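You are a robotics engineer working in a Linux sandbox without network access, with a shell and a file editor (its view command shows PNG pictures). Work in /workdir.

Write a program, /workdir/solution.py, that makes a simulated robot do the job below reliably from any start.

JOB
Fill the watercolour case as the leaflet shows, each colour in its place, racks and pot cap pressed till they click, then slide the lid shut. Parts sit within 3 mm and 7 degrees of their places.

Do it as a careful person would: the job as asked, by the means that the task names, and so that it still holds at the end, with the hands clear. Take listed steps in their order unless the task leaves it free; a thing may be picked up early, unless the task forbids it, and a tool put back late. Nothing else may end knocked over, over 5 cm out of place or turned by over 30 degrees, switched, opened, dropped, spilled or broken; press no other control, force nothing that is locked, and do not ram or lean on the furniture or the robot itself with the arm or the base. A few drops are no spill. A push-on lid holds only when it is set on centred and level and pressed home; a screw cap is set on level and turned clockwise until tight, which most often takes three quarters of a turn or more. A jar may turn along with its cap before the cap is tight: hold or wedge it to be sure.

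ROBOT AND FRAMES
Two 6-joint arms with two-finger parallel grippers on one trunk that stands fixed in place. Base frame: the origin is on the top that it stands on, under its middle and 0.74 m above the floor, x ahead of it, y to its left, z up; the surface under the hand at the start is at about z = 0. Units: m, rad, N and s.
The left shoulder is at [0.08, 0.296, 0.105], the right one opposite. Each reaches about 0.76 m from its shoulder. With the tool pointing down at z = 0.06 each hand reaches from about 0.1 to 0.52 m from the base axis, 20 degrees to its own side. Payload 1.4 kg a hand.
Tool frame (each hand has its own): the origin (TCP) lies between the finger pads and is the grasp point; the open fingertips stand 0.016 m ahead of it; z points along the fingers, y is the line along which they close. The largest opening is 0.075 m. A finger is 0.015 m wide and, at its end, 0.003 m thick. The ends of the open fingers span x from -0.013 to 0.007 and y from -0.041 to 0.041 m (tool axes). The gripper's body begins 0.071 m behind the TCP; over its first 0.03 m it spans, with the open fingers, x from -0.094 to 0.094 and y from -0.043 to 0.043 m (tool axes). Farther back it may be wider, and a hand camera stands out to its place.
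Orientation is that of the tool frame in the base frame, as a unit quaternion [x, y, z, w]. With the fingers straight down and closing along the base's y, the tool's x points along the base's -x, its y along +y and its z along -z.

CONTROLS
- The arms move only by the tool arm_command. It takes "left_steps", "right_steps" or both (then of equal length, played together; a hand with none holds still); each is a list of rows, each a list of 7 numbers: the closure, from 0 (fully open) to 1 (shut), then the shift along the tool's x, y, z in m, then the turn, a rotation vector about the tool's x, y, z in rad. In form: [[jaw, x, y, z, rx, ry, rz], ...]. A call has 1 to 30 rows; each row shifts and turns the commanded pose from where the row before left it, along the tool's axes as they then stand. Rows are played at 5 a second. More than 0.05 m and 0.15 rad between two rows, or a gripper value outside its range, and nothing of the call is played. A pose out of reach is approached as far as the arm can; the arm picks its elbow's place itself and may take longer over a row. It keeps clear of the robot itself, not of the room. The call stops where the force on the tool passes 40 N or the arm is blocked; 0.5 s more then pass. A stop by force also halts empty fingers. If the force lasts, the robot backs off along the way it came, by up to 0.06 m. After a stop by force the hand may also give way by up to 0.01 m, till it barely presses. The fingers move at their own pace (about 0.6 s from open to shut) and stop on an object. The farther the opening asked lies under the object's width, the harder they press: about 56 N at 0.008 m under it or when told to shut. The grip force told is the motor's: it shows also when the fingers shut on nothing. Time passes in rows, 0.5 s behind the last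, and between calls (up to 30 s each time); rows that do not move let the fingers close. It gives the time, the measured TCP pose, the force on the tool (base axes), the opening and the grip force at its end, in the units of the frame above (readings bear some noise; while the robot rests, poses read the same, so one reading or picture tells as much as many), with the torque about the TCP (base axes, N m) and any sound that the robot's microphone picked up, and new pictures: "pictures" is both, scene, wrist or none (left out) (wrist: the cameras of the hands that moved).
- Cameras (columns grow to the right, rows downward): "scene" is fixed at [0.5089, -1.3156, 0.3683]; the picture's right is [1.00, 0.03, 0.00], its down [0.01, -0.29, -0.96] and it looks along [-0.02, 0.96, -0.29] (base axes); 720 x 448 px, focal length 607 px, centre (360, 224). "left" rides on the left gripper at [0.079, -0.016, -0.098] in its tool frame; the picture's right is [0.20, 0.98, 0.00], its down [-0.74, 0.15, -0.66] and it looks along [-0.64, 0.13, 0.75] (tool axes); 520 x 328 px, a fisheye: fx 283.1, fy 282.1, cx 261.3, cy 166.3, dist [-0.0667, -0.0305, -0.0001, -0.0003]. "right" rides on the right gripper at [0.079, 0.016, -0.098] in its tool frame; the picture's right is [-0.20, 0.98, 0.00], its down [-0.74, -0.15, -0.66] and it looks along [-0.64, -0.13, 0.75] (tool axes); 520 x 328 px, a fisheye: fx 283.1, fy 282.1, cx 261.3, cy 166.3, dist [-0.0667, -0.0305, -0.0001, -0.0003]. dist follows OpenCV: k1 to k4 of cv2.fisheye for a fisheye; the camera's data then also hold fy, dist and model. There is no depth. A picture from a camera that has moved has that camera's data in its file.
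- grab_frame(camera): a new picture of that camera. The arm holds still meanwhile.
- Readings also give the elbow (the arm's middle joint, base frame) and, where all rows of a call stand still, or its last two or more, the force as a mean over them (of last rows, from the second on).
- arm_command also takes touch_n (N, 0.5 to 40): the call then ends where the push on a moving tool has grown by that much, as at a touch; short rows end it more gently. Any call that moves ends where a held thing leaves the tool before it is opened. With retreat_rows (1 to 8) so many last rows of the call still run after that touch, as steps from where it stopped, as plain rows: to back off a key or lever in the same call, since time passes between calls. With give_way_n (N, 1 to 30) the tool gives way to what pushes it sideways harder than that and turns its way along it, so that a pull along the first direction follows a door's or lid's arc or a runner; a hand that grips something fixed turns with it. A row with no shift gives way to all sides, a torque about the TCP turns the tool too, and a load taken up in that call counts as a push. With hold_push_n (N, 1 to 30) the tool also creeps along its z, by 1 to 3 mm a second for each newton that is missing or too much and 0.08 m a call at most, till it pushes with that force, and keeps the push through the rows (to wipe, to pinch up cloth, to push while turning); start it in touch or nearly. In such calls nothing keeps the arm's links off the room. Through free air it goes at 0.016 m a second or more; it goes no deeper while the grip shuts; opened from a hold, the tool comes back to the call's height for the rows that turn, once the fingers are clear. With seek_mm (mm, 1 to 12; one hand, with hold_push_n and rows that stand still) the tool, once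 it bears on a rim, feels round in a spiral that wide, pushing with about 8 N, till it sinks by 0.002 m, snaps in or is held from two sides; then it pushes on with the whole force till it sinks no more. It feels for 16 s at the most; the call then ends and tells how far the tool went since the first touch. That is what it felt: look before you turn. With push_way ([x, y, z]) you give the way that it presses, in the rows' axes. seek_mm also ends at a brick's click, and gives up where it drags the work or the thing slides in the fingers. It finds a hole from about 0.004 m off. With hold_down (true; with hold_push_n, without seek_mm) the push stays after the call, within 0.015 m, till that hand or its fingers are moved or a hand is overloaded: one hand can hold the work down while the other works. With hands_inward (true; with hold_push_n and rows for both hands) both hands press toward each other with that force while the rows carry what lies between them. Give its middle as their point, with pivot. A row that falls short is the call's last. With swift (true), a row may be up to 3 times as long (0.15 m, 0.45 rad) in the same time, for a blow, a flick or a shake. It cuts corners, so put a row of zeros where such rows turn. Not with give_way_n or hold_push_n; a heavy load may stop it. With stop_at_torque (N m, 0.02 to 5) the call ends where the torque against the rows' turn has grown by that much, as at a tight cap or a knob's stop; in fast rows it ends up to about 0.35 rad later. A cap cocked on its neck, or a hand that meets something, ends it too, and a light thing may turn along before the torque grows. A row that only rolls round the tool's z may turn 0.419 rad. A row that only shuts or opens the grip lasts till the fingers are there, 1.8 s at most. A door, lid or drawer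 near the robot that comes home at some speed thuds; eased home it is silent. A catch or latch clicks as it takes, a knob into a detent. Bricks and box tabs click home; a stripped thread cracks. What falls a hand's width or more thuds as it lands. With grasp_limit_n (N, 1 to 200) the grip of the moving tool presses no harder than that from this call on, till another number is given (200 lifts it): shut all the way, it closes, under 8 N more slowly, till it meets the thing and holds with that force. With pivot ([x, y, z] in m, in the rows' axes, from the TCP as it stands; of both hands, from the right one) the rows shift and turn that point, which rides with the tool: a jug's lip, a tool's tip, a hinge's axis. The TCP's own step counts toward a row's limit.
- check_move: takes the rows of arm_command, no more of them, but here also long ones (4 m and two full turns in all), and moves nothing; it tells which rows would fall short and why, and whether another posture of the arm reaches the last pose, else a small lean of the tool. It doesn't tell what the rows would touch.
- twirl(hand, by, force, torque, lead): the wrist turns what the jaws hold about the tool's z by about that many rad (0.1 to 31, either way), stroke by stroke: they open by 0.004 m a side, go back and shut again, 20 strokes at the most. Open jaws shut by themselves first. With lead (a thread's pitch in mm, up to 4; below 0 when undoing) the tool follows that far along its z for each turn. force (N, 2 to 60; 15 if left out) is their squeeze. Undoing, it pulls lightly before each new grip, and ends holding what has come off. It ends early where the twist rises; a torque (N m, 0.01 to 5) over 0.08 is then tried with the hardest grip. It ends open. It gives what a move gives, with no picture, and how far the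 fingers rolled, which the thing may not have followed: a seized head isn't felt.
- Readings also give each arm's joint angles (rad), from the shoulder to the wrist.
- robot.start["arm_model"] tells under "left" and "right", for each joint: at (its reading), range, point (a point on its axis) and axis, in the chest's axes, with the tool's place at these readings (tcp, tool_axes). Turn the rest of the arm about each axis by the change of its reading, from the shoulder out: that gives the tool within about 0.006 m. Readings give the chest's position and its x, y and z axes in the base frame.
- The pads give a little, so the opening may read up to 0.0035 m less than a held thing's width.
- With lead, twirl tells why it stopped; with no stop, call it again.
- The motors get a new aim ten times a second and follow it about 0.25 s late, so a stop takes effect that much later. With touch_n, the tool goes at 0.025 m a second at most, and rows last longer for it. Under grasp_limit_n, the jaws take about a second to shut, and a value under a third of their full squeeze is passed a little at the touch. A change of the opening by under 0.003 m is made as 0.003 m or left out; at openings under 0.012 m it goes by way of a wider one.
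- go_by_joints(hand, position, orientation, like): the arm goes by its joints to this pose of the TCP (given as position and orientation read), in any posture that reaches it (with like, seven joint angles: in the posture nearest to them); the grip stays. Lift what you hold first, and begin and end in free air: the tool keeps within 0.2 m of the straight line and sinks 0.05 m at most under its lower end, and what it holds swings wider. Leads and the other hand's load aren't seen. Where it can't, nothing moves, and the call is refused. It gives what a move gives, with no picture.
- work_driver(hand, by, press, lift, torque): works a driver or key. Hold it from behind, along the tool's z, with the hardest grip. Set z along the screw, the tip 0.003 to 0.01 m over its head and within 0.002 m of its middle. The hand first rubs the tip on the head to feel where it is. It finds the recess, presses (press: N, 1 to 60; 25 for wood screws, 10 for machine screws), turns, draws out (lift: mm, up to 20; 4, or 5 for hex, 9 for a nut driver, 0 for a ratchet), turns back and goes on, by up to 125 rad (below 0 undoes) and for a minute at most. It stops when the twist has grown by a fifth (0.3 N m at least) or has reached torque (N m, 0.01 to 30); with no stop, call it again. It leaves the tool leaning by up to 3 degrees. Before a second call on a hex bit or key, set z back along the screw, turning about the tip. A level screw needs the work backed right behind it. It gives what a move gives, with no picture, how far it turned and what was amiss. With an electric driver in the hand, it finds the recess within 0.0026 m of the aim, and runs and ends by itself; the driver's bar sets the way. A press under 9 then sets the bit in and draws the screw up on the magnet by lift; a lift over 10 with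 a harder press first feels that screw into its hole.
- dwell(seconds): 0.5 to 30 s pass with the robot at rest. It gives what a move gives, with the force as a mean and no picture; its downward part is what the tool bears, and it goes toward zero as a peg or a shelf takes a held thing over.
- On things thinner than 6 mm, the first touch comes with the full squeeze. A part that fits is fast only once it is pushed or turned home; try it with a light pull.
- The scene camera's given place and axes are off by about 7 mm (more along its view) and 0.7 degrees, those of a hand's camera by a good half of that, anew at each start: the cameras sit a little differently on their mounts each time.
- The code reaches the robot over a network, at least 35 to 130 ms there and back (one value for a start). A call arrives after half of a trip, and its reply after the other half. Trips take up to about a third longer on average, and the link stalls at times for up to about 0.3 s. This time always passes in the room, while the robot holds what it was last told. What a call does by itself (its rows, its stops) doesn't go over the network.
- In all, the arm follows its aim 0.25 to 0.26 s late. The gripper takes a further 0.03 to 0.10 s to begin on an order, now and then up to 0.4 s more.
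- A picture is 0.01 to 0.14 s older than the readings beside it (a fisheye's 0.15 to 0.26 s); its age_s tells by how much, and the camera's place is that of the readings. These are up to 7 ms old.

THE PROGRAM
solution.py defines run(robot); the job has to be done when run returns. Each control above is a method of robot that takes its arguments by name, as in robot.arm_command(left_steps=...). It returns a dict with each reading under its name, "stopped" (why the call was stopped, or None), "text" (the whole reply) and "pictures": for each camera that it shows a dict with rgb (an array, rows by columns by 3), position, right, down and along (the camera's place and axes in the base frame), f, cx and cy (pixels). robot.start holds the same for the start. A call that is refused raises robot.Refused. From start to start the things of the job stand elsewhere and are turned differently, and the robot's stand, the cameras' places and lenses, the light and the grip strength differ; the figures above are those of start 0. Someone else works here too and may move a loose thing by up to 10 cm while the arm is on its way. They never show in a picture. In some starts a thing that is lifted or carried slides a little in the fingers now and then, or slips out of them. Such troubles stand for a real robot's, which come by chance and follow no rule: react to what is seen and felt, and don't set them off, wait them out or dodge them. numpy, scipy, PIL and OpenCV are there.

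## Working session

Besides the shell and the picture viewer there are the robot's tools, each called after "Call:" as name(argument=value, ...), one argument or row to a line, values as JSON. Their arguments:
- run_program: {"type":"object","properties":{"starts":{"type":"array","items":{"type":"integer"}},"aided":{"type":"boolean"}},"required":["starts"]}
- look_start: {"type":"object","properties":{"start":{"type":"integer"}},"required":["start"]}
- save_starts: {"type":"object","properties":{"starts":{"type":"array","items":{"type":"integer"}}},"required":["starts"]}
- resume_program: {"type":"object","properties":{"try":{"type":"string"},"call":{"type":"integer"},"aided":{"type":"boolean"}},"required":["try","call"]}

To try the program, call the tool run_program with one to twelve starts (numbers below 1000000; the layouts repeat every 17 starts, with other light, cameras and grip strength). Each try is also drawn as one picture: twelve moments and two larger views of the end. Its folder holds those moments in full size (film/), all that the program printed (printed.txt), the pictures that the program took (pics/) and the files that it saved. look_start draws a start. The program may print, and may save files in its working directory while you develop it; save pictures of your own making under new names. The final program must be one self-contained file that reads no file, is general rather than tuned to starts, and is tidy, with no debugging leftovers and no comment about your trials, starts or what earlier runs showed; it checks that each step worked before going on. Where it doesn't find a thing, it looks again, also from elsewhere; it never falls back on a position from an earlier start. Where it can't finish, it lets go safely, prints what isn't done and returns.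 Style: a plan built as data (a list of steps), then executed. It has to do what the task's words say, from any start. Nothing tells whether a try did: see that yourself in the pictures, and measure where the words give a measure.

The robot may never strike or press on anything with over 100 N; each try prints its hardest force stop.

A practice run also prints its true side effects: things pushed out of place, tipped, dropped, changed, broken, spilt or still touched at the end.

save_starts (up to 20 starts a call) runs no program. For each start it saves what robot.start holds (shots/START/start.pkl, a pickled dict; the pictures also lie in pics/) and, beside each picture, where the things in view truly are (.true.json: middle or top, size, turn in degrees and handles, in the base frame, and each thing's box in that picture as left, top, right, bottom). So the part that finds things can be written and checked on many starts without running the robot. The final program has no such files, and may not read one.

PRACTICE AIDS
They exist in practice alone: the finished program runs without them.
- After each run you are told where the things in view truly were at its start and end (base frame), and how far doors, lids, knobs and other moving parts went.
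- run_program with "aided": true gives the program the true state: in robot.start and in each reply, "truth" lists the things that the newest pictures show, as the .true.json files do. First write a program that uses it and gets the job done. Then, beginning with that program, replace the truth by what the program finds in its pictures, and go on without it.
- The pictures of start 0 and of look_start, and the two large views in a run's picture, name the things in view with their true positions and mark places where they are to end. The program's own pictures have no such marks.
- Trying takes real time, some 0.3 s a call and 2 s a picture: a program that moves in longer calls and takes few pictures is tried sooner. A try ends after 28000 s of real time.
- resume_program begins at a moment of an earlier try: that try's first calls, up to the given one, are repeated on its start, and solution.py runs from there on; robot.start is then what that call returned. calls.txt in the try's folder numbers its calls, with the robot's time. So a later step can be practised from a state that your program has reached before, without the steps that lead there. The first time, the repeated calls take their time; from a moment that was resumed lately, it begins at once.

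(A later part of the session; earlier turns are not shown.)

View /workdir/pics/a.png

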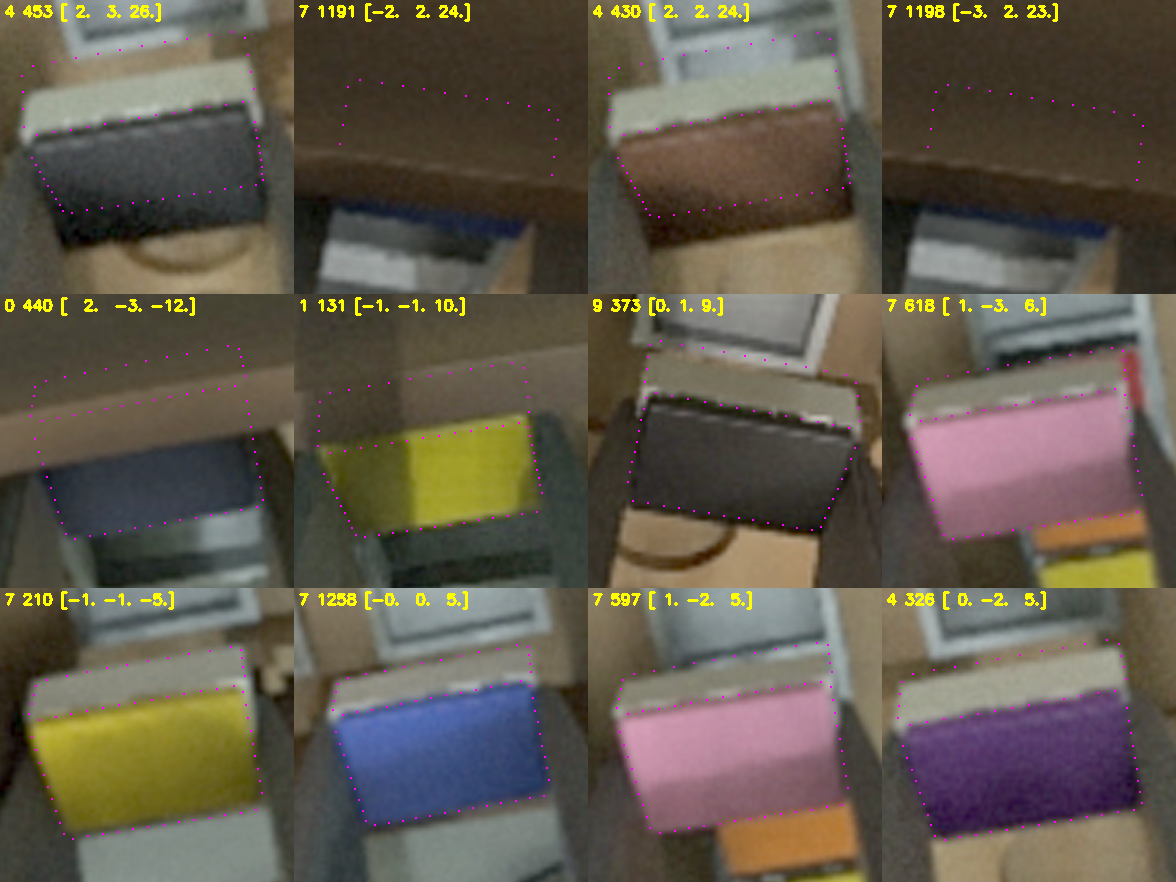

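```bash
cd /workdir && mkdir -p bak/6 && cp -r src dev.py build.sh bak/6/ && wc -l src/* && cat src/i_find.py
```

```text
   246 src/a_geometry.py
   432 src/b_vision.py
   144 src/c_scene.py
   201 src/d_arm.py
    83 src/e_calibration.py
   145 src/f_parts.py
   191 src/g_room.py
   112 src/h_survey.py
   112 src/i_find.py
   178 src/j_grasps.py
   147 src/j_slides.py
   339 src/k_handler.py
   338 src/l_worker.py
    48 src/m_plan.py
  2716 total


# ---------------------------------------------------------------- finding the parts

VIEW_NOISE = np.diag([0.001, 0.001, 0.0004, 0.004, 0.004, 0.01]) ** 2
PLAN_HEIGHTS = MM * np.array([11, 15.5, 22, 30])


def top_tone(view, kind, T):
    """The tone of the middle of a part's upper face, on the scale of the ground round it; None if hidden."""
    top = np.abs(T[2, :3]) > 0.7
    spots = np.c_[(*combinations(*([np.sign(T[2, k])] if top[k] else np.linspace(-0.55, 0.55, 5) for k in range(3))),)]
    middle = kind.middle - (0.02, 0, 0) * np.array(kind is BRUSH_KIND)
    face = view.project(apply(T, middle + spots * kind.half))
    ground = view.project(apply(T, middle) * (1, 1, 0) + ring(38, 0, ANY)[:, :3])
    face, ground = (sample(view.tone, pixels)[view.sees(pixels)] for pixels in (face, ground))
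    return TABLE_TONE * np.median(face, 0) / np.median(ground.max(1)) if len(face) > 8 < len(ground) else None


def depth_noise(view, kind, T):
    """One picture tells a small part's distance only roughly."""
    ray = np.r_[unit(apply(T, kind.middle) - view.eye), 0, 0, 0]
    return np.outer(ray, ray) * (0.00003 / kind.half.max()) ** 2


def examine(kind, T, views, spread, wire=None, noise=VIEW_NOISE, **options):
    """A part as fitted near T in several views, scored by how well they bear it out."""
    doubt, scores, weights, tones = np.diag(np.square(spread)), [], [], []
    for view in views:
        error = noise + depth_noise(view, kind, T) * (wire is not None)
        found = fit(view, wire or kind.wire, T, doubt + error, (9, 6, 4, 2.5), paint_at(view, kind, T), **options)
        share = found.count / len((wire or kind.wire)(apply(inv(T), view.eye), T[2, :3]))
        if share < 0.3:
            continue
        scores.append(found.score)
        weights.append(share ** 2 * (0.05 + worth(view, apply(T, kind.middle))))
        tones.append(top_tone(view, kind, found.T))
        if found.score > 0.3:
            T = nudge(T, doubt @ np.linalg.solve(doubt + error, between(T, found.T)))
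            doubt = np.linalg.inv(np.linalg.inv(doubt) + np.linalg.solve(np.eye(6) + found.info @ error, found.info))
    tones = [tone for tone in tones if tone is not None]
    return Part(kind, T, np.dot(scores, weights) / (sum(weights) + 0.02), np.median(tones, 0) if tones else None)


def best_views(views, kind, T, count=3):
    corners = apply(T, np.vstack([kind.corners[:8], kind.middle]))
    worths = [worth(view, corners).mean() * view.sees(view.project(corners)).mean() ** 2 for view in views]
    return [views[k] for k in np.argsort(worths)[::-1][:count] if worths[k] > 0.15 * max(worths)]


def resting_part(room, kind, T, views):
    """The part that lies at about the level pose T, flat or leaning on an edge."""
    guesses = [room.settled(kind, T, grow) for grow in (0.002, -0.002)]
    views, parts = best_views(views, kind, guesses[0]), []
    for guess in guesses[:1 + (norm(between(*guesses)[3:]) > 0.05)]:
        spread = (0.003, 0.003, 0.0003, 0.008, 0.008, min(0.1, 0.003 / kind.half.max()))
        if kind is LID_KIND or norm(between(T, guess)[3:]) > 0.03:
            spread = np.maximum(spread, (0, 0, 0.0015, 0.04, 0.04, 0))
        parts.append(examine(kind, guess, views, spread))
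    return parts[-1] if parts[-1].score > parts[0].score + 0.04 else parts[0]


def merit(part):
    """A part's score, less for a wrong colour; this also names the paint of a pan."""
    if part.kind is LID_KIND:
        return part.score
    if part.tone is None:
        return part.score - 0.15
    tones = {None: TOP_TONES.get(part.kind.name)}
    if part.kind is PAN_KIND:
        tones = PAINTS if part.T[2, 2] > 0.7 else WHITE
    part.colour = min(tones, key=lambda name: unlike(part.tone, tones[name]))
    return part.score - 0.02 * max(0, unlike(part.tone, tones[part.colour]) - 4)


def candidates(room, views, kind, rest, plan_at):
    """Level poses at which a part may lie one way up, the likeliest first."""
    if kind is BRUSH_KIND:
        return [T @ rot_z(end) @ shift(-MM * (BRUSH_BUTT + BRUSH_NECK) / 2) @ rest
                for T in red_streaks(views, room.bench) for end in HALF_TURN]
    wire = kind.wire(apply(inv(rest), 9 * UP), rest[2, :3])
    wire = np.c_[apply(rest, wire[:, :3]), wire[:, 3:6] @ rest[:3, :3].T]
    plan = plan_at(PLAN_HEIGHTS[np.abs(PLAN_HEIGHTS - np.median(wire[:, 2]) - MM * kind.propped).argmin()])
    standing = abs(rest[2, 2]) > 0.9
    return [level(T) @ rot_z(end) @ rest for T in plan.peaks(wire, 0 if kind.round and standing else np.pi)
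            for end in HALF_TURN[:2 - standing]]


def find_parts(room, views, points):
    """Add to the room's parts those missing ones that the views show among the points."""
    hulls = [apply(room.case.T, CASE_KIND.corners), apply(room.leaflet, MM * leaflet_corners())]
    views = [view.without(hulls) for view in views]
    plan_at = cache(lambda height: Mosaic(views, room.ground, points[:, :2].min(0), points[:, :2].max(0), height))

    def vacant(part):
        return not any(part.overlaps(other) or part.colour and part.colour == other.colour
                       for other in room.parts if other.kind is not LID_KIND)

    for kind in KINDS:
        def missing():
            return kind.count - sum(part.kind is kind for part in room.parts)

        found = []
        for rest in kind.rests if missing() else ():
            places = [T for T in candidates(room, views, kind, rest, plan_at) if vacant(Part(kind, T))]
            found += [resting_part(room, kind, T, views) for T in places[:2 * missing() + 8]]
            for part in sorted(found, key=merit, reverse=True):
                least = 0.62 if part.T[2, 2] < 0.7 else 0.5 if rest is kind.rests[-1] else 0.57
                if missing() and merit(part) > least and vacant(part):
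                    room.parts.append(part)
            if not missing():
                break
```

```bash
cd /workdir && cat src/f_parts.py && cat t79.py t18.py t10.py
```

```text
# ---------------------------------------------------------------- the parts and how to find them

# Tones on a scale on which the table has TABLE_TONE.
TABLE_TONE, WHITE = 12, {None: (15.5, 15.3, 15.5)}
PAINTS = {"yellow": (17.3, 16, 8.1), "orange": (17.1, 12.1, 7.2), "red": (14.7, 8.2, 8.4), "pink": (17.1, 13, 15),
          "purple": (11.5, 8.9, 13.2), "blue": (8, 9.8, 15.4), "teal": (7.8, 13.8, 14.5), "green": (8.6, 13.1, 8.3),
          "brown": (11.4, 9.4, 8.1), "black": (8.6, 8.5, 8.5)}
TOP_TONES = {"rack": (13.9, 13.8, 14.1), "well": (13.2, 13.1, 13.2), "pot": (11.9, 12, 12.3),
             "cap": (7.5, 9.6, 13.8), "brush": (13, 8.3, 8.5)}


def unlike(tone, colour):
    """The squared distance of a tone from a colour, in units of what shade and glare do to it."""
    seen, wanted = np.log(tone), np.log(colour)
    light = seen.mean(-1) - wanted.mean()
    hue = wanted - wanted.mean()
    off = seen - wanted - light[..., None]
    paler = off @ unit(hue)
    return (light / 0.13) ** 2 + (paler / (0.03 + 0.22 * norm(hue))) ** 2 + (norm(off) ** 2 - paler ** 2) / 0.035 ** 2


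def upright(x, y, z):
    return (-x, -y, 0), (x, y, z)


class Kind:
    """A sort of part: its wire, its boxes in mm, the turns that leave it the same and the ways it can lie."""

    def __init__(self, name, count, wire, boxes, symmetry, turns=(), patch=None, propped=0, weight=0.0, outline=None, warmth=0):
        self.name, self.count, self.wire, self.boxes, self.symmetry = name, count, wire, boxes, symmetry
        self.patch = patch          # where its paint shows, in mm: half length, half width, height
        self.propped = propped      # how high over the board it is laid out
        self.weight = weight        # in N, where it matters
        self.outline, self.warmth = outline, warmth     # a large thing's wire against the table, and the sign of its colour
        self.round = len(symmetry) > 2 and symmetry[1, 2, 2] == 1
        low, high = MM * np.array(boxes[0])
        self.middle, self.half = (low + high) / 2, (high - low) / 2
        self.corners = MM * np.vstack([box_corners(*box) for box in boxes])
        self.surface = np.c_[(*combinations(*(np.linspace(a, b, np.clip(int((b - a) / 0.001), 2, 45)) for a, b in zip(low, high))),)]
        self.surface = self.surface[box_distance(self.surface, low, high) > -1e-6]
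        if self.round:
            self.surface = self.surface[norm(self.surface[:, :2]) <= high[0]]
        self.rim = np.vstack([ring(high[0] / MM, z, ANY) if self.round else loop(rectangle(*high[:2] / MM, z), ANY, 5)
                              for z in (low[2] / MM, high[2] / MM)])[:, :3]
        self.rests = [shift(z=-apply(turn @ pose(-self.middle), self.corners)[:, 2].min()) @ turn @ pose(-self.middle)
                      for turn in (np.eye(4), *turns)]
        radius = self.half.min()
        centres = combinations(*(np.linspace(a + radius, b - radius, 1 + int(np.ceil((b - a - 2 * radius) / 0.03 - 1e-6)))
                                 for a, b in zip(low, high)))
        self.balls = np.c_[(*centres, np.full(len(centres[0]), radius))]

    def upper_wire(self, eye, up=UP):
        """The wire without the low edges of a tall part, which a seat may hide."""
        wire = self.wire(eye, up)
        return wire[wire[:, 2] > self.middle[2] + 0.002] if self.half[2] > 0.006 and up[2] > 0.7 else wire


HALF_TURN, ALL_ROUND = np.array([0, np.pi]), np.arange(24) * 15 * DEG
ON_SIDE, ON_END, OVER = rot_y(np.pi / 2), rot_x(np.pi / 2), rot_y(np.pi)
PAN_KIND = Kind("pan", 10, pan_wire, [upright(10, 15, 14)], rot_z(HALF_TURN), (ON_SIDE, ON_END, OVER), (6, 10, 13))
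RACK_KIND = Kind("rack", 2, rack_wire, [upright(*RACK)], rot_z(HALF_TURN))
WELL_KIND = Kind("well", 2, well_wire, [upright(16, 16, 17)], rot_z(ALL_ROUND), (ON_SIDE,))
POT_KIND = Kind("pot", 1, pot_wire, [upright(19, 19, 24)], rot_z(ALL_ROUND), (ON_SIDE,))
CAP_KIND = Kind("cap", 1, cap_wire, [upright(CAP[0], *CAP)], rot_z(ALL_ROUND), (), (11, 11, 10))
BRUSH_KIND = Kind("brush", 1, brush_wire, [((-80, -4.5, -4.5), (80, 4.5, 4.5))], rot_x(ALL_ROUND), (), (35, 1, 3), 7.5)
LID_KIND = Kind("lid", 1, lid_wire, [upright(*LID), upright(*HANDLE)], rot_z(HALF_TURN), propped=7, weight=1.8)
CASE_KIND = Kind("case", 1, case_wire, [upright(CASE_LENGTH, CASE_WIDTH, CASE_HEIGHT)], rot_z([0]), outline=case_outline, warmth=1)
BOARD_KIND = Kind("board", 2, board_wire, [upright(*BOARD_SIZE, BOARD_HEIGHT)], rot_z([0]), weight=6, outline=board_outline, warmth=-1)
KINDS = (LID_KIND, RACK_KIND, BRUSH_KIND, CAP_KIND, WELL_KIND, POT_KIND, PAN_KIND)


@dataclass(eq=False)
class Part:
    kind: Kind
    T: np.ndarray
    score: float = 0.0
    tone: np.ndarray = None
    colour: str = None          # of a pan's paint, once that has been seen
    seat: np.ndarray = None     # its pose in the case, once it is there
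    drags: int = 0              # how often it has been dragged

    @property
    def middle(self):
        return apply(self.T, self.kind.middle)

    def overlaps(self, other):
        return any(box_distance(apply(inv(a.T), b.middle) - a.kind.middle, -a.kind.half, a.kind.half) < 0.9 * b.kind.half[:2].min()
                   for a, b in ((self, other), (other, self)))


def paint_at(view, kind, T):
    """The tone of a part's paint if it lies at T, or None where that doesn't show."""
    if kind.patch is None:
        return None
    if kind is not BRUSH_KIND and apply(inv(T), view.eye)[2] < MM * kind.patch[2] + 0.2 * norm(view.eye - T[:3, 3]):
        return None
    x, y = combinations(np.linspace(-1, 1, 5), np.linspace(-1, 1, 5))
    pixels = view.project(apply(T, MM * np.c_[x, y, 1 + 0 * x] * kind.patch))
    shown = view.sees(pixels)
    return np.median(sample(view.tone, pixels[shown]), 0) if shown.sum() > 5 else None


class Mosaic:
    """Several views merged into a plan of the edges that lie at a height over the ground."""
    STEP, WAYS = 0.0015, 12

    def __init__(self, views, ground, low, high, height):
        x, y = np.meshgrid(*(np.arange(a, b, self.STEP) for a, b in zip(low, high)))
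        self.points = np.dstack([x, y, ground(np.dstack([x, y, 0 * x]), 0.01) + height])
        edges, self.seen = np.zeros(x.shape + (2,), np.float32), np.zeros(x.shape, np.float32)
        for view in views:
            rows, columns = np.nonzero(worth(view, self.points[::8, ::8]) > 0.01)
            if len(rows) == 0:
                continue
            window = tuple(slice(max(0, 8 * i.min() - 8), 8 * i.max() + 8) for i in (rows, columns))
            weight = cv2.erode(np.float32(worth(view, self.points[window])), np.ones((3, 3)))
            plan = sample(view.tone, view.project(self.points[window]))
            gx, gy = (cv2.Sobel(plan, cv2.CV_32F, *order, scale=1 / 8) for order in ((1, 0), (0, 1)))
            tensor = np.dstack([(gx * gx - gy * gy).mean(2), 2 * (gx * gy).mean(2), (gx * gx + gy * gy).mean(2)])
            tensor = cv2.GaussianBlur(tensor, (0, 0), 0.9)
            edges[window] += tensor[..., :2] * (weight / (tensor[..., 2] + 0.16 ** 2))[..., None]
            self.seen[window] += weight
        edges /= self.seen[..., None] + 0.01
        angles = 2 * np.pi * np.arange(self.WAYS) / self.WAYS
        self.maps = [np.pad(edges @ np.float32([-np.cos(a), -np.sin(a)]), 100) for a in angles]

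    def peaks(self, wire, period):
        """The level poses that best fit a wire seen from above, the best first."""
        wire = wire[np.linspace(0, len(wire) - 1, min(len(wire), 56)).astype(int)]
        height, width = self.seen.shape
        best, turn = np.full((height, width), -1, np.float32), np.zeros((height, width))
        for yaw in np.arange(0, period + 1e-6, np.clip(0.003 / norm(wire[:, :2]).max(), 0.035, 0.17)):
            spots = np.round(apply(rot_z(yaw), wire[:, :3]) / self.STEP).astype(int) + 100
            ways = np.round((np.arctan2(wire[:, 4], wire[:, 3]) + yaw) * self.WAYS / np.pi).astype(int) % self.WAYS
            total = np.zeros((height, width), np.float32)
            for (u, v, _), way in zip(spots, ways):
                total += self.maps[way][v:v + height, u:u + width]
            turn[total > best] = yaw
            np.maximum(best, total, out=best)
        best /= len(wire)
        rows, columns = np.nonzero((best == cv2.dilate(best, np.ones((9, 9)))) & (best > 0.17))
        found = sorted(zip(best[rows, columns], rows, columns), reverse=True)[:80]
        return [pose(self.points[r, c]) @ rot_z(turn[r, c]) for _, r, c in found]
from t15 import *
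import lib
ims=[]
for s,name in [a.split(':') for a in sys.argv[1:]]:
    room,views,truth,C=get(int(s));find_parts(room,views,bench_points(room))
    spots=[t[1] for t in truth if t[0]==name and min(norm(t[1]-p.middle) for p in room.parts if p.kind.name==name and p.T[2,2]>0)>.012]+[p.middle for p in room.parts if p.kind.name==name and min(norm(t[1]-p.middle) for t in truth if t[0]==name)>.012]
    print(s,name,np.round(spots,3),[t[2] for t in truth if t[0]==name])
    for m in spots:
      for v in showing(views,m)[:2]:
        im=canvas(v,3,.7)
        for p in room.parts: overlay(im,v,p.kind.wire,p.T,3,(255,0,255))
        ims.append(crop(im,v,m,48,3).copy())
sheet(ims,4)
from t15 import *
for s in map(int,sys.argv[1:]):
    room,views,truth,C=get(s);t=time.time()
    find_parts(room,views,bench_points(room));txt=''
    for p in room.parts:
        near=min(truth,key=lambda t:norm(t[1]-p.middle)+.03*(t[0]!=p.kind.name));d=norm(near[1]-p.middle)
        if d>.012 and p.kind.name not in('rack','cap') or d<.012 and abs(near[2]-tilt_of(p.T)/DEG)>4 and p.kind is not BRUSH_KIND or merit(p)<.58: txt+=' [%s %s m%.2f d%d t%d/%d]'%(p.kind.name,p.colour,merit(p),d*1000,tilt_of(p.T)/DEG,near[2])
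    print(s,len(room.parts),'%.0fs'%(time.time()-t),'brush',[fmt(inv(room.boards[1].T)@p.T) for p in room.parts if p.kind is BRUSH_KIND],txt)
    pickle.dump((room.bench,room.leaflet,[b.T for b in room.boards],room.case.T,[(p.kind.name,p.T,p.colour) for p in room.parts],[a.errors for a in room.arms]),open(f'room{s}.pkl','wb'))
from dbg2 import *
import lib
for s in map(int,sys.argv[1:]):
    D,room,views,truth=load(s);t=time.time()
    v=View(D['start']['pictures']['scene']);v.balance(grey_gain(v.rgb,~v.blocked));v.blocked|=v.cover_balls(np.vstack([Arm(Stub(D['start']),n).balls() for n in('left','right')]+[MAST_BALLS]))
    room.bench=b0=find_bench(v);t1=time.time()-t
    f0=lib.best_place;sc=[]
    def spy(f): 
        def g(*a): r=f(*a);sc.append(int(r[1]));return r
        return g
    lib.best_place=spy(f0);lib.note=lambda *a:print(*a,end=" ")
    C=calibrate(room,views);lib.best_place=f0
    tc=[t for t in truth if t['name']=='watercolour case'];Tc=flat(*tc[0]['centre'][:2],tc[0]['yaw']*DEG)
    a=views[0].arm;d=room.case.T[:2,3]-Tc[:2,3];u=unit(Tc[:2,3]-a.root[:2]);cv=np.eye(2)*0;w=np.array([-u[1],u[0]])
    print(s,'%.1f'%(time.time()-t),'case rad %.1f(%.1f) tan %.1f(%.1f) yaw %.1f'%(d@u*1e3,np.sqrt(u@cv@u)*1e3,d@w*1e3,np.sqrt(w@cv@w)*1e3,yaw_of(inv(Tc)@room.case.T)/DEG),'bench',fmt(b0),fmt(inv(b0)@room.leaflet),sc[-1])
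    for v in views: v._tone=None
    pickle.dump((room,views,truth,C),open(f'cal{s}.pkl','wb'))
```

```bash
cd /workdir && cat src/k_handler.py
```

```text
# ---------------------------------------------------------------- handling things on the bench

GRIP_FORCES = {"pan": 56, "rack": 56, "well": 20, "pot": 20, "cap": 20, "brush": 25, "lid": 56, "case": 56}
HELD_DOUBT = np.diag([0.001, 0.0007, 0.0005, 0.01, 0.015, 0.01]) ** 2
SLIP_DOUBT = np.diag([0.0025, 0.001, 0.004, 0.02, 0.15, 0.02]) ** 2
NO_FORCE = np.zeros(3)


def close_fit(view, kind, wire, T, doubt, reaches, **options):
    """A fit in one close picture."""
    noise = depth_noise(view, kind, T)
    found = fit(view, wire, T, doubt + noise, reaches, paint_at(view, kind, T), **options)
    found.T = nudge(T, doubt @ np.linalg.solve(doubt + noise, between(T, found.T)))
    return found


class Handler:
    """Finds, takes, puts down and drags things, with one arm at a time while the other is parked."""

    def __init__(self, robot):
        self.robot, self.arms = robot, [Arm(robot, "left"), Arm(robot, "right")]
        self.room, self.busy = None, self.arms[0]
        self.hands = []     # the arms that are near enough to the bench to be of use
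        self.homes = []     # where the boards stood

    def use(self, arm):
        if self.busy is not arm:
            self.room.travel(self.busy, self.room.parked(self.busy))
            self.busy = arm

    def go(self, arm, tool):
        """Travel to a pose of the tool and take a picture there."""
        self.use(arm)
        self.room.travel(arm, inverse(arm.root, tool), still=2)
        return self.room.look(arm)

    def draw_back(self, arm):
        arm.glide(hover(arm.tool, 0.015), hover(arm.tool), still=2)
        return self.room.look(arm)

    def look_round(self, arm, point, views):
        """A picture of a point from another side than the views have it from; None if the arm has no such pose."""
        room = self.room
        tools = pose(point) @ rot_z(heading(point - arm.root)) @ SLANTS @ shift(z=-0.085)
        rays = unit(apply(tools, arm.mount[:3, 3]) - point)
        apart = np.min([np.full(len(rays), 0.5)] + [norm(rays - unit(view.eye - point)) for view in views], 0)
        q = inverse(arm.root, tools)
        able = (arm.slack(q) > 0.05) & (rays[:, 2] > 0.6)
        able[able] = room.clearance(arm, q[able], arm.gap) > 0.012
        worths = apart + 0.8 * rays[:, 2] - 0.06 * np.abs(q - arm.q).max(1)
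        return self.go(arm, tools[able][worths[able].argmax()]) if able.any() else None

    def survey(self):
        """Find the bench with the scene camera, then all that is on it with the hands' cameras."""
        view = View(self.robot.grab_frame(camera="scene")["pictures"]["scene"])
        view.balance(grey_gain(view.rgb, ~view.blocked))
        view.blocked |= view.cover_balls(np.vstack([arm.balls() for arm in self.arms] + [MAST_BALLS]))
        for arm in self.arms:
            arm.sync()
        bench = find_bench(view)
        if bench is None:
            for arm in self.arms:
                arm.follow([lifted(arm, arm.q, 0.06)])
            raise Trouble("the leaflet and the boards were not found")
        room = self.room = Room(self.arms, bench)
        points = bench_points(room)

        def away(arm):
            return norm(arm.root[:2] - apply(bench, (-0.25, 0, 0))[:2])

        main, second = sorted(self.arms, key=away)
        self.busy, hands = second, [main, second][:1 + (away(second) < 0.6)]
        self.use(main)
        views = scan(room, main, points, 5, (0, FULL_GAP, 0.03))
        if second in hands:
            self.use(second)
            own, others = (norm(points[:, :2] - arm.root[:2]) for arm in (second, main))
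            views += scan(room, second, points[own < np.clip(others + 0.15, 0.35, away(second) + 0.05)], 14, (0, FULL_GAP, 0.03))
        calibrate(room, views)
        find_parts(room, views, points)
        self.hands, self.homes = hands, [board.T for board in room.boards]

    def search(self, middle=None):
        """Look anew at all that lies round a point, or on the whole bench."""
        room, views = self.room, []

        def within(points, radius):
            return norm(points[..., :2] - (points if middle is None else middle)[..., :2]) < radius

        points = bench_points(room)
        points = points[within(points, 0.24)]
        reaches = np.array([norm(points[:, :2] - arm.root[:2]) - 0.12 * (arm is self.busy) for arm in self.hands])
        for arm in sorted(self.hands, key=lambda arm: arm is not self.busy):
            own = points[reaches.argmin(0) == self.hands.index(arm)]
            if len(own) > 8:
                self.use(arm)
                views += scan(room, arm, own, 4)
        if within(room.case.middle, 0.17):
            room.put_case(relocate(room, room.case, views))
        for board in room.boards:
            if board.drags and within(board.middle, 0.17):
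                board.T = relocate(room, board, views)
        held = [arm.held for arm in self.arms]
        room.parts = [part for part in room.parts if part.seat is not None or part in held or room.in_case(part) or not within(part.middle, 0.17)]
        known = len(room.parts)
        find_parts(room, views, points)
        note("search", len(views), "views; found", [(p.colour or p.kind.name, round(p.score, 2)) for p in room.parts[known:]], len(room.parts))

    def recover(self):
        """After a trouble: get the hand clear, look anew at what lies round it and put down what it holds."""
        room, arm = self.room, self.busy
        if not self.hands:
            return
        if not arm.synced:
            arm.sync()
        part, middle = arm.held, arm.tool[:3, 3]
        room.mishaps.append(arm.tool)
        if part is not None and part.seat is None and arm.gap < max(arm.grasp.width - 0.005, 0.0003):
            room.parts.remove(part)
            arm.held = None
        if arm.held is None or part.seat is not None:
            arm.held = None
            arm.grip(min(max(arm.opening, arm.gap + 0.008), FULL_GAP))
        arm.follow([lifted(arm, arm.q, height) for height in np.linspace(0, np.clip(0.09 - middle[2], 0, 0.06), 5)], 0.012)
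        self.search(middle)
        for arm in self.hands:
            if arm.held is not None:
                move = first_move(room, [arm], arm.held, None)
                if move is None:
                    raise Trouble(f"there is no place to put the {arm.held.kind.name}")
                self.put(arm.held, move)

    def spot(self, part, view, reach=0.01, height=0.0015):
        """Fit a thing that should lie at rest in a picture; height is the doubt in that."""
        kind, room = part.kind, self.room
        if part is room.case:
            return self.spot_case(view)
        view = view.without([apply(other.T, other.kind.corners) for other in room.parts
                             if other is not part and other.seat is not None and other.kind is PAN_KIND])
        size = kind.half.max()
        T = sweep(view, kind.wire, part.T, reach, 0 if kind.round and part.T[2, 2] > 0.9 else reach / 3 / size / DEG, size)
        guesses = [T]
        for grow in (0.003, -0.003) * (reach > 0.005 and part.seat is None):
            rest = room.settled(kind, levelled(T), grow)
            if all(norm(between(guess, rest)[3:]) > 0.08 for guess in guesses):
                guesses.append(rest)
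        fits = [close_fit(view, kind, kind.wire, guess, np.diag([0.003, 0.003, height, lean, lean, 0.05]) ** 2, (6, 4, 2.5))
                for guess in guesses for lean in [0.004 + 0.1 * norm(between(guess, levelled(guess))[3:])]]
        found = max(fits, key=lambda found: found.score + 0.03 * (found is fits[0]))
        note("spot", kind.name, part.colour, ["%.2f" % f.score for f in fits], between(part.T, found.T), "tilt %.0f" % (tilt_of(found.T) / DEG))
        if found.score < 0.4:
            raise Trouble(f"the {kind.name} is not where it was")
        part.T = found.T
        if kind is PAN_KIND and reach > 0.005 and part.T[2, 2] > 0.7 and (tone := top_tone(view, kind, part.T)) is not None:
            colour = min(PAINTS, key=lambda name: unlike(tone, PAINTS[name]) - 6 * (name == part.colour))
            note("  colour", colour, "%.1f" % unlike(tone, PAINTS[colour]), tone)
            known, part.colour = part.colour, colour
            if known not in (None, colour):
                raise Trouble(f"the pan is {colour}, not {known}")
        return part.T

    def spot_held(self, arm, view):
        """Fit the held part in a picture; it counts as having slipped only if that fits clearly better."""
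        kind, T, turn = arm.held.kind, view.tool @ arm.hold, both_parts(view.tool)
        wire = kind.wire if T[2, 3] > MM * CASE_HEIGHT else kind.upper_wire
        fits = [close_fit(view, kind, wire, T, turn @ doubt @ turn.T, reaches, hidden=self.room.behind_walls,
                          blocked=view.off_lens if kind is PAN_KIND else None)
                for doubt, reaches in ((HELD_DOUBT, (5, 3, 2)), (SLIP_DOUBT, (6, 4, 3, 2)), (SLIP_DOUBT, (20, 12, 8, 5, 3, 2)))]
        found = max(fits, key=lambda found: found.score + 0.06 * (found is fits[0]))
        note("held", ["%.2f" % f.score for f in fits], found.count, between(arm.hold, inv(view.tool) @ found.T), "gap %.1f" % (arm.gap / MM))
        if arm.gap < max(arm.grasp.width - 0.005, 0.0003):
            raise Trouble(f"the {kind.name} slipped out of the fingers")
        if found.score > 0.3:
            arm.hold = inv(view.tool) @ found.T
        arm.held.T = view.tool @ arm.hold

    def spot_case(self, view, reach=0.01):
        """The case's pose as a picture has it, if that is within reach of the last one."""
        room = self.room
        racks = [part for part in room.parts if part.kind is RACK_KIND and part.seat is not None]
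        view = view.without([apply(part.T, part.kind.corners) for part in room.parts
                             if part not in racks and (part.kind is not LID_KIND or part.seat is not None)])

        def wire(eye, up):
            tops = np.vstack([RACK_TOP[:0]] + [RACK_TOP + np.r_[rack.seat[:3, 3], 0, 0, 0, 0] for rack in racks])
            return np.vstack([case_wire(eye), tops[~behind(tops[:, :3], eye, CASE_WALLS)]])

        fits = [fit(view, wire, T, (0.003, 0.003, 0.003, 0.01, 0.01, 0.02), (6, 4, 2.5))
                for T in (room.case.T, sweep(view, wire, room.case.T, reach, 300 * reach, 0.1))]
        found = fits[fits[1].score > fits[0].score + 0.03]
        note("case %.2f n %d" % (found.score, found.count), between(room.case.T, found.T))
        if found.score < 0.45:
            raise Trouble("the case is not where it was")
        room.put_case(found.T)
        return found.T

    def feel(self, arm, part, grasp):
        """Touch the ground on both sides of a small part, which tells its height better than pictures; False if it can't."""
        room, tips = self.room, np.vstack([TIP + (0, side * (grasp.opening / 2 + 0.001), 0) for side in (1, -1)])
        if part.kind in (LID_KIND, CASE_KIND):
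            return False

        def heights(tool):
            return np.array([(apply(tool, tips)[:, 2] - room.support(apply(tool, tips), grow)).min() for grow in (0.003, -0.003)])

        wanted, rest = part.T @ grasp.T, room.settled(part.kind, levelled(part.T))
        error = part.middle[2] - apply(rest, part.kind.middle)[2]
        if abs(error) > 0.012 or heights(wanted)[1] - error > 0.016:
            return False
        arm.glide(hover(wanted, 0.012), wanted, shift(z=error - heights(wanted)[1] - 0.008) @ wanted, still=2)
        felt = min(heights(arm.tool), key=lambda height: abs(height - error))
        note("feel: seen %.1f felt" % (error / MM), heights(arm.tool) / MM, arm.force)
        if abs(felt - error) > 0.007:
            return False
        ray = unit(part.middle - apply(hover(wanted), arm.mount[:3, 3]))
        part.T = pose((felt - error) * ray / ray[2]) @ part.T
        return True

    def seize(self, part, move):
        """Shut the fingers on a thing where it lies; gives its pose in the tool frame."""
        arm, grasp, kind = move.arm, move.grasp, part.kind
        equal = inv(part.T) @ move.start
        part.T, arm.opening = move.start, grasp.opening
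        if part.seat is not None:
            part.seat = part.seat @ equal
        self.spot(part, self.go(arm, hover(part.T @ grasp.T)), height=0.004)
        felt = self.feel(arm, part, grasp)
        if not felt:
            arm.glide(hover(part.T @ grasp.T, 0.015), part.T @ grasp.T, still=2)
        if kind is not CASE_KIND:
            self.spot(part, self.room.look(arm), 0.004, 0.0004 if felt else 0.0015)
        wanted, allowed = part.T @ grasp.T, np.array([0.002, 0.003, 0.001]) * (3 if kind in (LID_KIND, CASE_KIND) else 1)
        for attempt in range(7):
            miss = apply(inv(wanted) @ arm.tool, PAD) - PAD
            note("miss", between(np.eye(4), inv(wanted) @ arm.tool))
            if np.all(np.abs(miss) < allowed * (1 + attempt / 5)):
                break
            arm.glide(*[hover(wanted, 0.01)] * (attempt > 0), wanted, pace=0.008)
        else:
            raise Trouble(f"the hand did not get to the {kind.name}")
        arm.grip(0, grasp_limit_n=GRIP_FORCES[kind.name])
        miss = apply(inv(wanted) @ arm.tool, PAD) - PAD
        note("gap %.1f" % (arm.gap / MM), arm.reply[arm.name + "_grip_force"], miss / MM)
        if not max(grasp.width - 0.005, 0.0003) < arm.gap < grasp.width + 0.003:
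            raise Trouble(f"the {kind.name} was not gripped")
        return pose(-miss * (1, 0, 1)) @ inv(grasp.shut)

    def take(self, part, move):
        arm = move.arm
        arm.hold, arm.held, arm.grasp = self.seize(part, move), part, move.grasp
        arm.glide(hover(arm.tool), pace=0.02)

    def let_go(self, arm, opening):
        arm.push(NO_FORCE, still=1)
        arm.held.T, arm.held = arm.tool @ arm.hold, None
        arm.grip(opening)

    def put(self, part, move):
        arm = move.arm
        self.spot_held(arm, self.go(arm, hover(move.end @ inv(arm.hold))))
        wanted = move.end @ inv(arm.hold)
        arm.glide(hover(wanted, 0.012), shift(z=0.002) @ wanted, still=0)
        arm.glide(shift(z=-0.003) @ wanted, pace=0.003, forces=(NO_FORCE, -1.5 * UP))
        note("put", between(wanted, arm.tool))
        self.let_go(arm, move.grasp.opening)
        part.T = level(part.T @ inv(move.end) @ level(move.end)) @ inv(level(move.end)) @ move.end
        self.spot(part, self.draw_back(arm))

    def slide(self, part, path, force=NO_FORCE):
        """Take hold of the case or its lid and slide it as far along a path as an arm can."""
        move, path = farthest_move(self.room, self.hands, part, path)
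        note("== slide", part.kind.name, move.arm.name, len(path))
        arm, hold = move.arm, self.seize(part, move)
        ahead = path @ inv(path[0]) @ arm.tool @ hold if part.kind is LID_KIND else path
        arm.glide(*ahead @ inv(hold), forces=(force,))
        note("slid", between(ahead[-1], arm.tool @ hold), arm.force)
        arm.push(NO_FORCE, still=1)
        arm.grip(move.grasp.opening)
        return arm.tool @ hold

    def drag(self, drag):
        """Press the shut fingers on a thing and draw it along."""
        arm, part, room = drag.arm, drag.part, self.room
        tip, before = fingertip(drag.tool), part.T
        spot = apply(inv(before) @ drag.tool, tip)
        note("== drag", part.colour or part.kind.name, "gain %.1f" % drag.gain, spot / MM, drag.way / MM, "tilt %.0f" % (tilt_of(drag.tool @ DOWN) / DEG))
        arm.opening, part.drags = 0, part.drags + 1
        view = self.go(arm, hover(drag.tool))
        if part.kind is not BOARD_KIND:
            self.spot(part, view, height=0.004)
        touch = pose(apply(part.T, spot) - apply(before, spot)) @ drag.tool
        press = -(3 + 1.8 * part.kind.weight) * UP
        pull = press + 0.5 * (part.kind.weight - press[2]) * unit(drag.way)
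        arm.glide(hover(touch, 0.012), shift(z=0.002) @ touch, pace=0.008, still=0)
        arm.glide(shift(z=-0.002) @ touch, pace=0.002, forces=(NO_FORCE, press), point=tip)
        start = apply(arm.tool, tip)
        note("touch", between(touch, arm.tool), arm.force)
        arm.glide(pose(drag.way - 0.002 * UP) @ touch, pace=0.008, forces=(pull,), point=tip)
        way = (apply(arm.tool, tip) - start) * (1, 1, 0)
        note("drawn", way / MM, between(pose(drag.way) @ touch, arm.tool), arm.force)
        arm.push(NO_FORCE, still=1)
        part.T = dragged(part, start, way)
        view = self.draw_back(arm)
        if part.kind is BOARD_KIND:
            return self.search(part.middle)
        part.T = room.settled(part.kind, levelled(part.T))
        self.spot(part, view, 0.018, 0.004)

    def move_case(self, cost_of, suits=lambda place: True):
        """Drag the case by a wall to the suitable place that costs least."""
        room = self.room
        for _ in range(6):
            path = case_path(room, cost_of, suits)
            if path is None:
                return
            room.put_case(self.slide(room.case, path))
            self.spot_case(self.draw_back(self.busy))
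        raise Trouble("the case would not go where it is wanted")

    def bring_nearer(self, part):
        """Drag a part, or the board under the lid, to where it is easier to take; False if that can't be done."""
        room, board = self.room, self.room.boards[1]

        def cost_of(poses):
            return remoteness(room, self.hands, part.kind, poses)

        if part.drags > 4 or part.kind in (WELL_KIND, POT_KIND, BRUSH_KIND) or room.in_case(part):
            return False
        drag = best_drag(room, self.hands, part, cost_of)
        if part.kind is LID_KIND and board.drags < 3 and (drag is None or drag.gain < 1):
            toward = unit(min(((arm.root - part.middle) * (1, 1, 0) for arm in self.hands), key=norm))
            swept = [(pose(0.1 * toward) @ board.T, *board.kind.boxes[0])]
            self.move_case(lambda places: 8 * ramp(room.plan_gap(places, CASE_RIM, swept), 0.01, -0.02))
            drag = best_drag(room, self.hands, board, lambda poses: cost_of(poses @ inv(board.T) @ part.T))
        if drag is not None:
            self.drag(drag)
        return drag is not None
```

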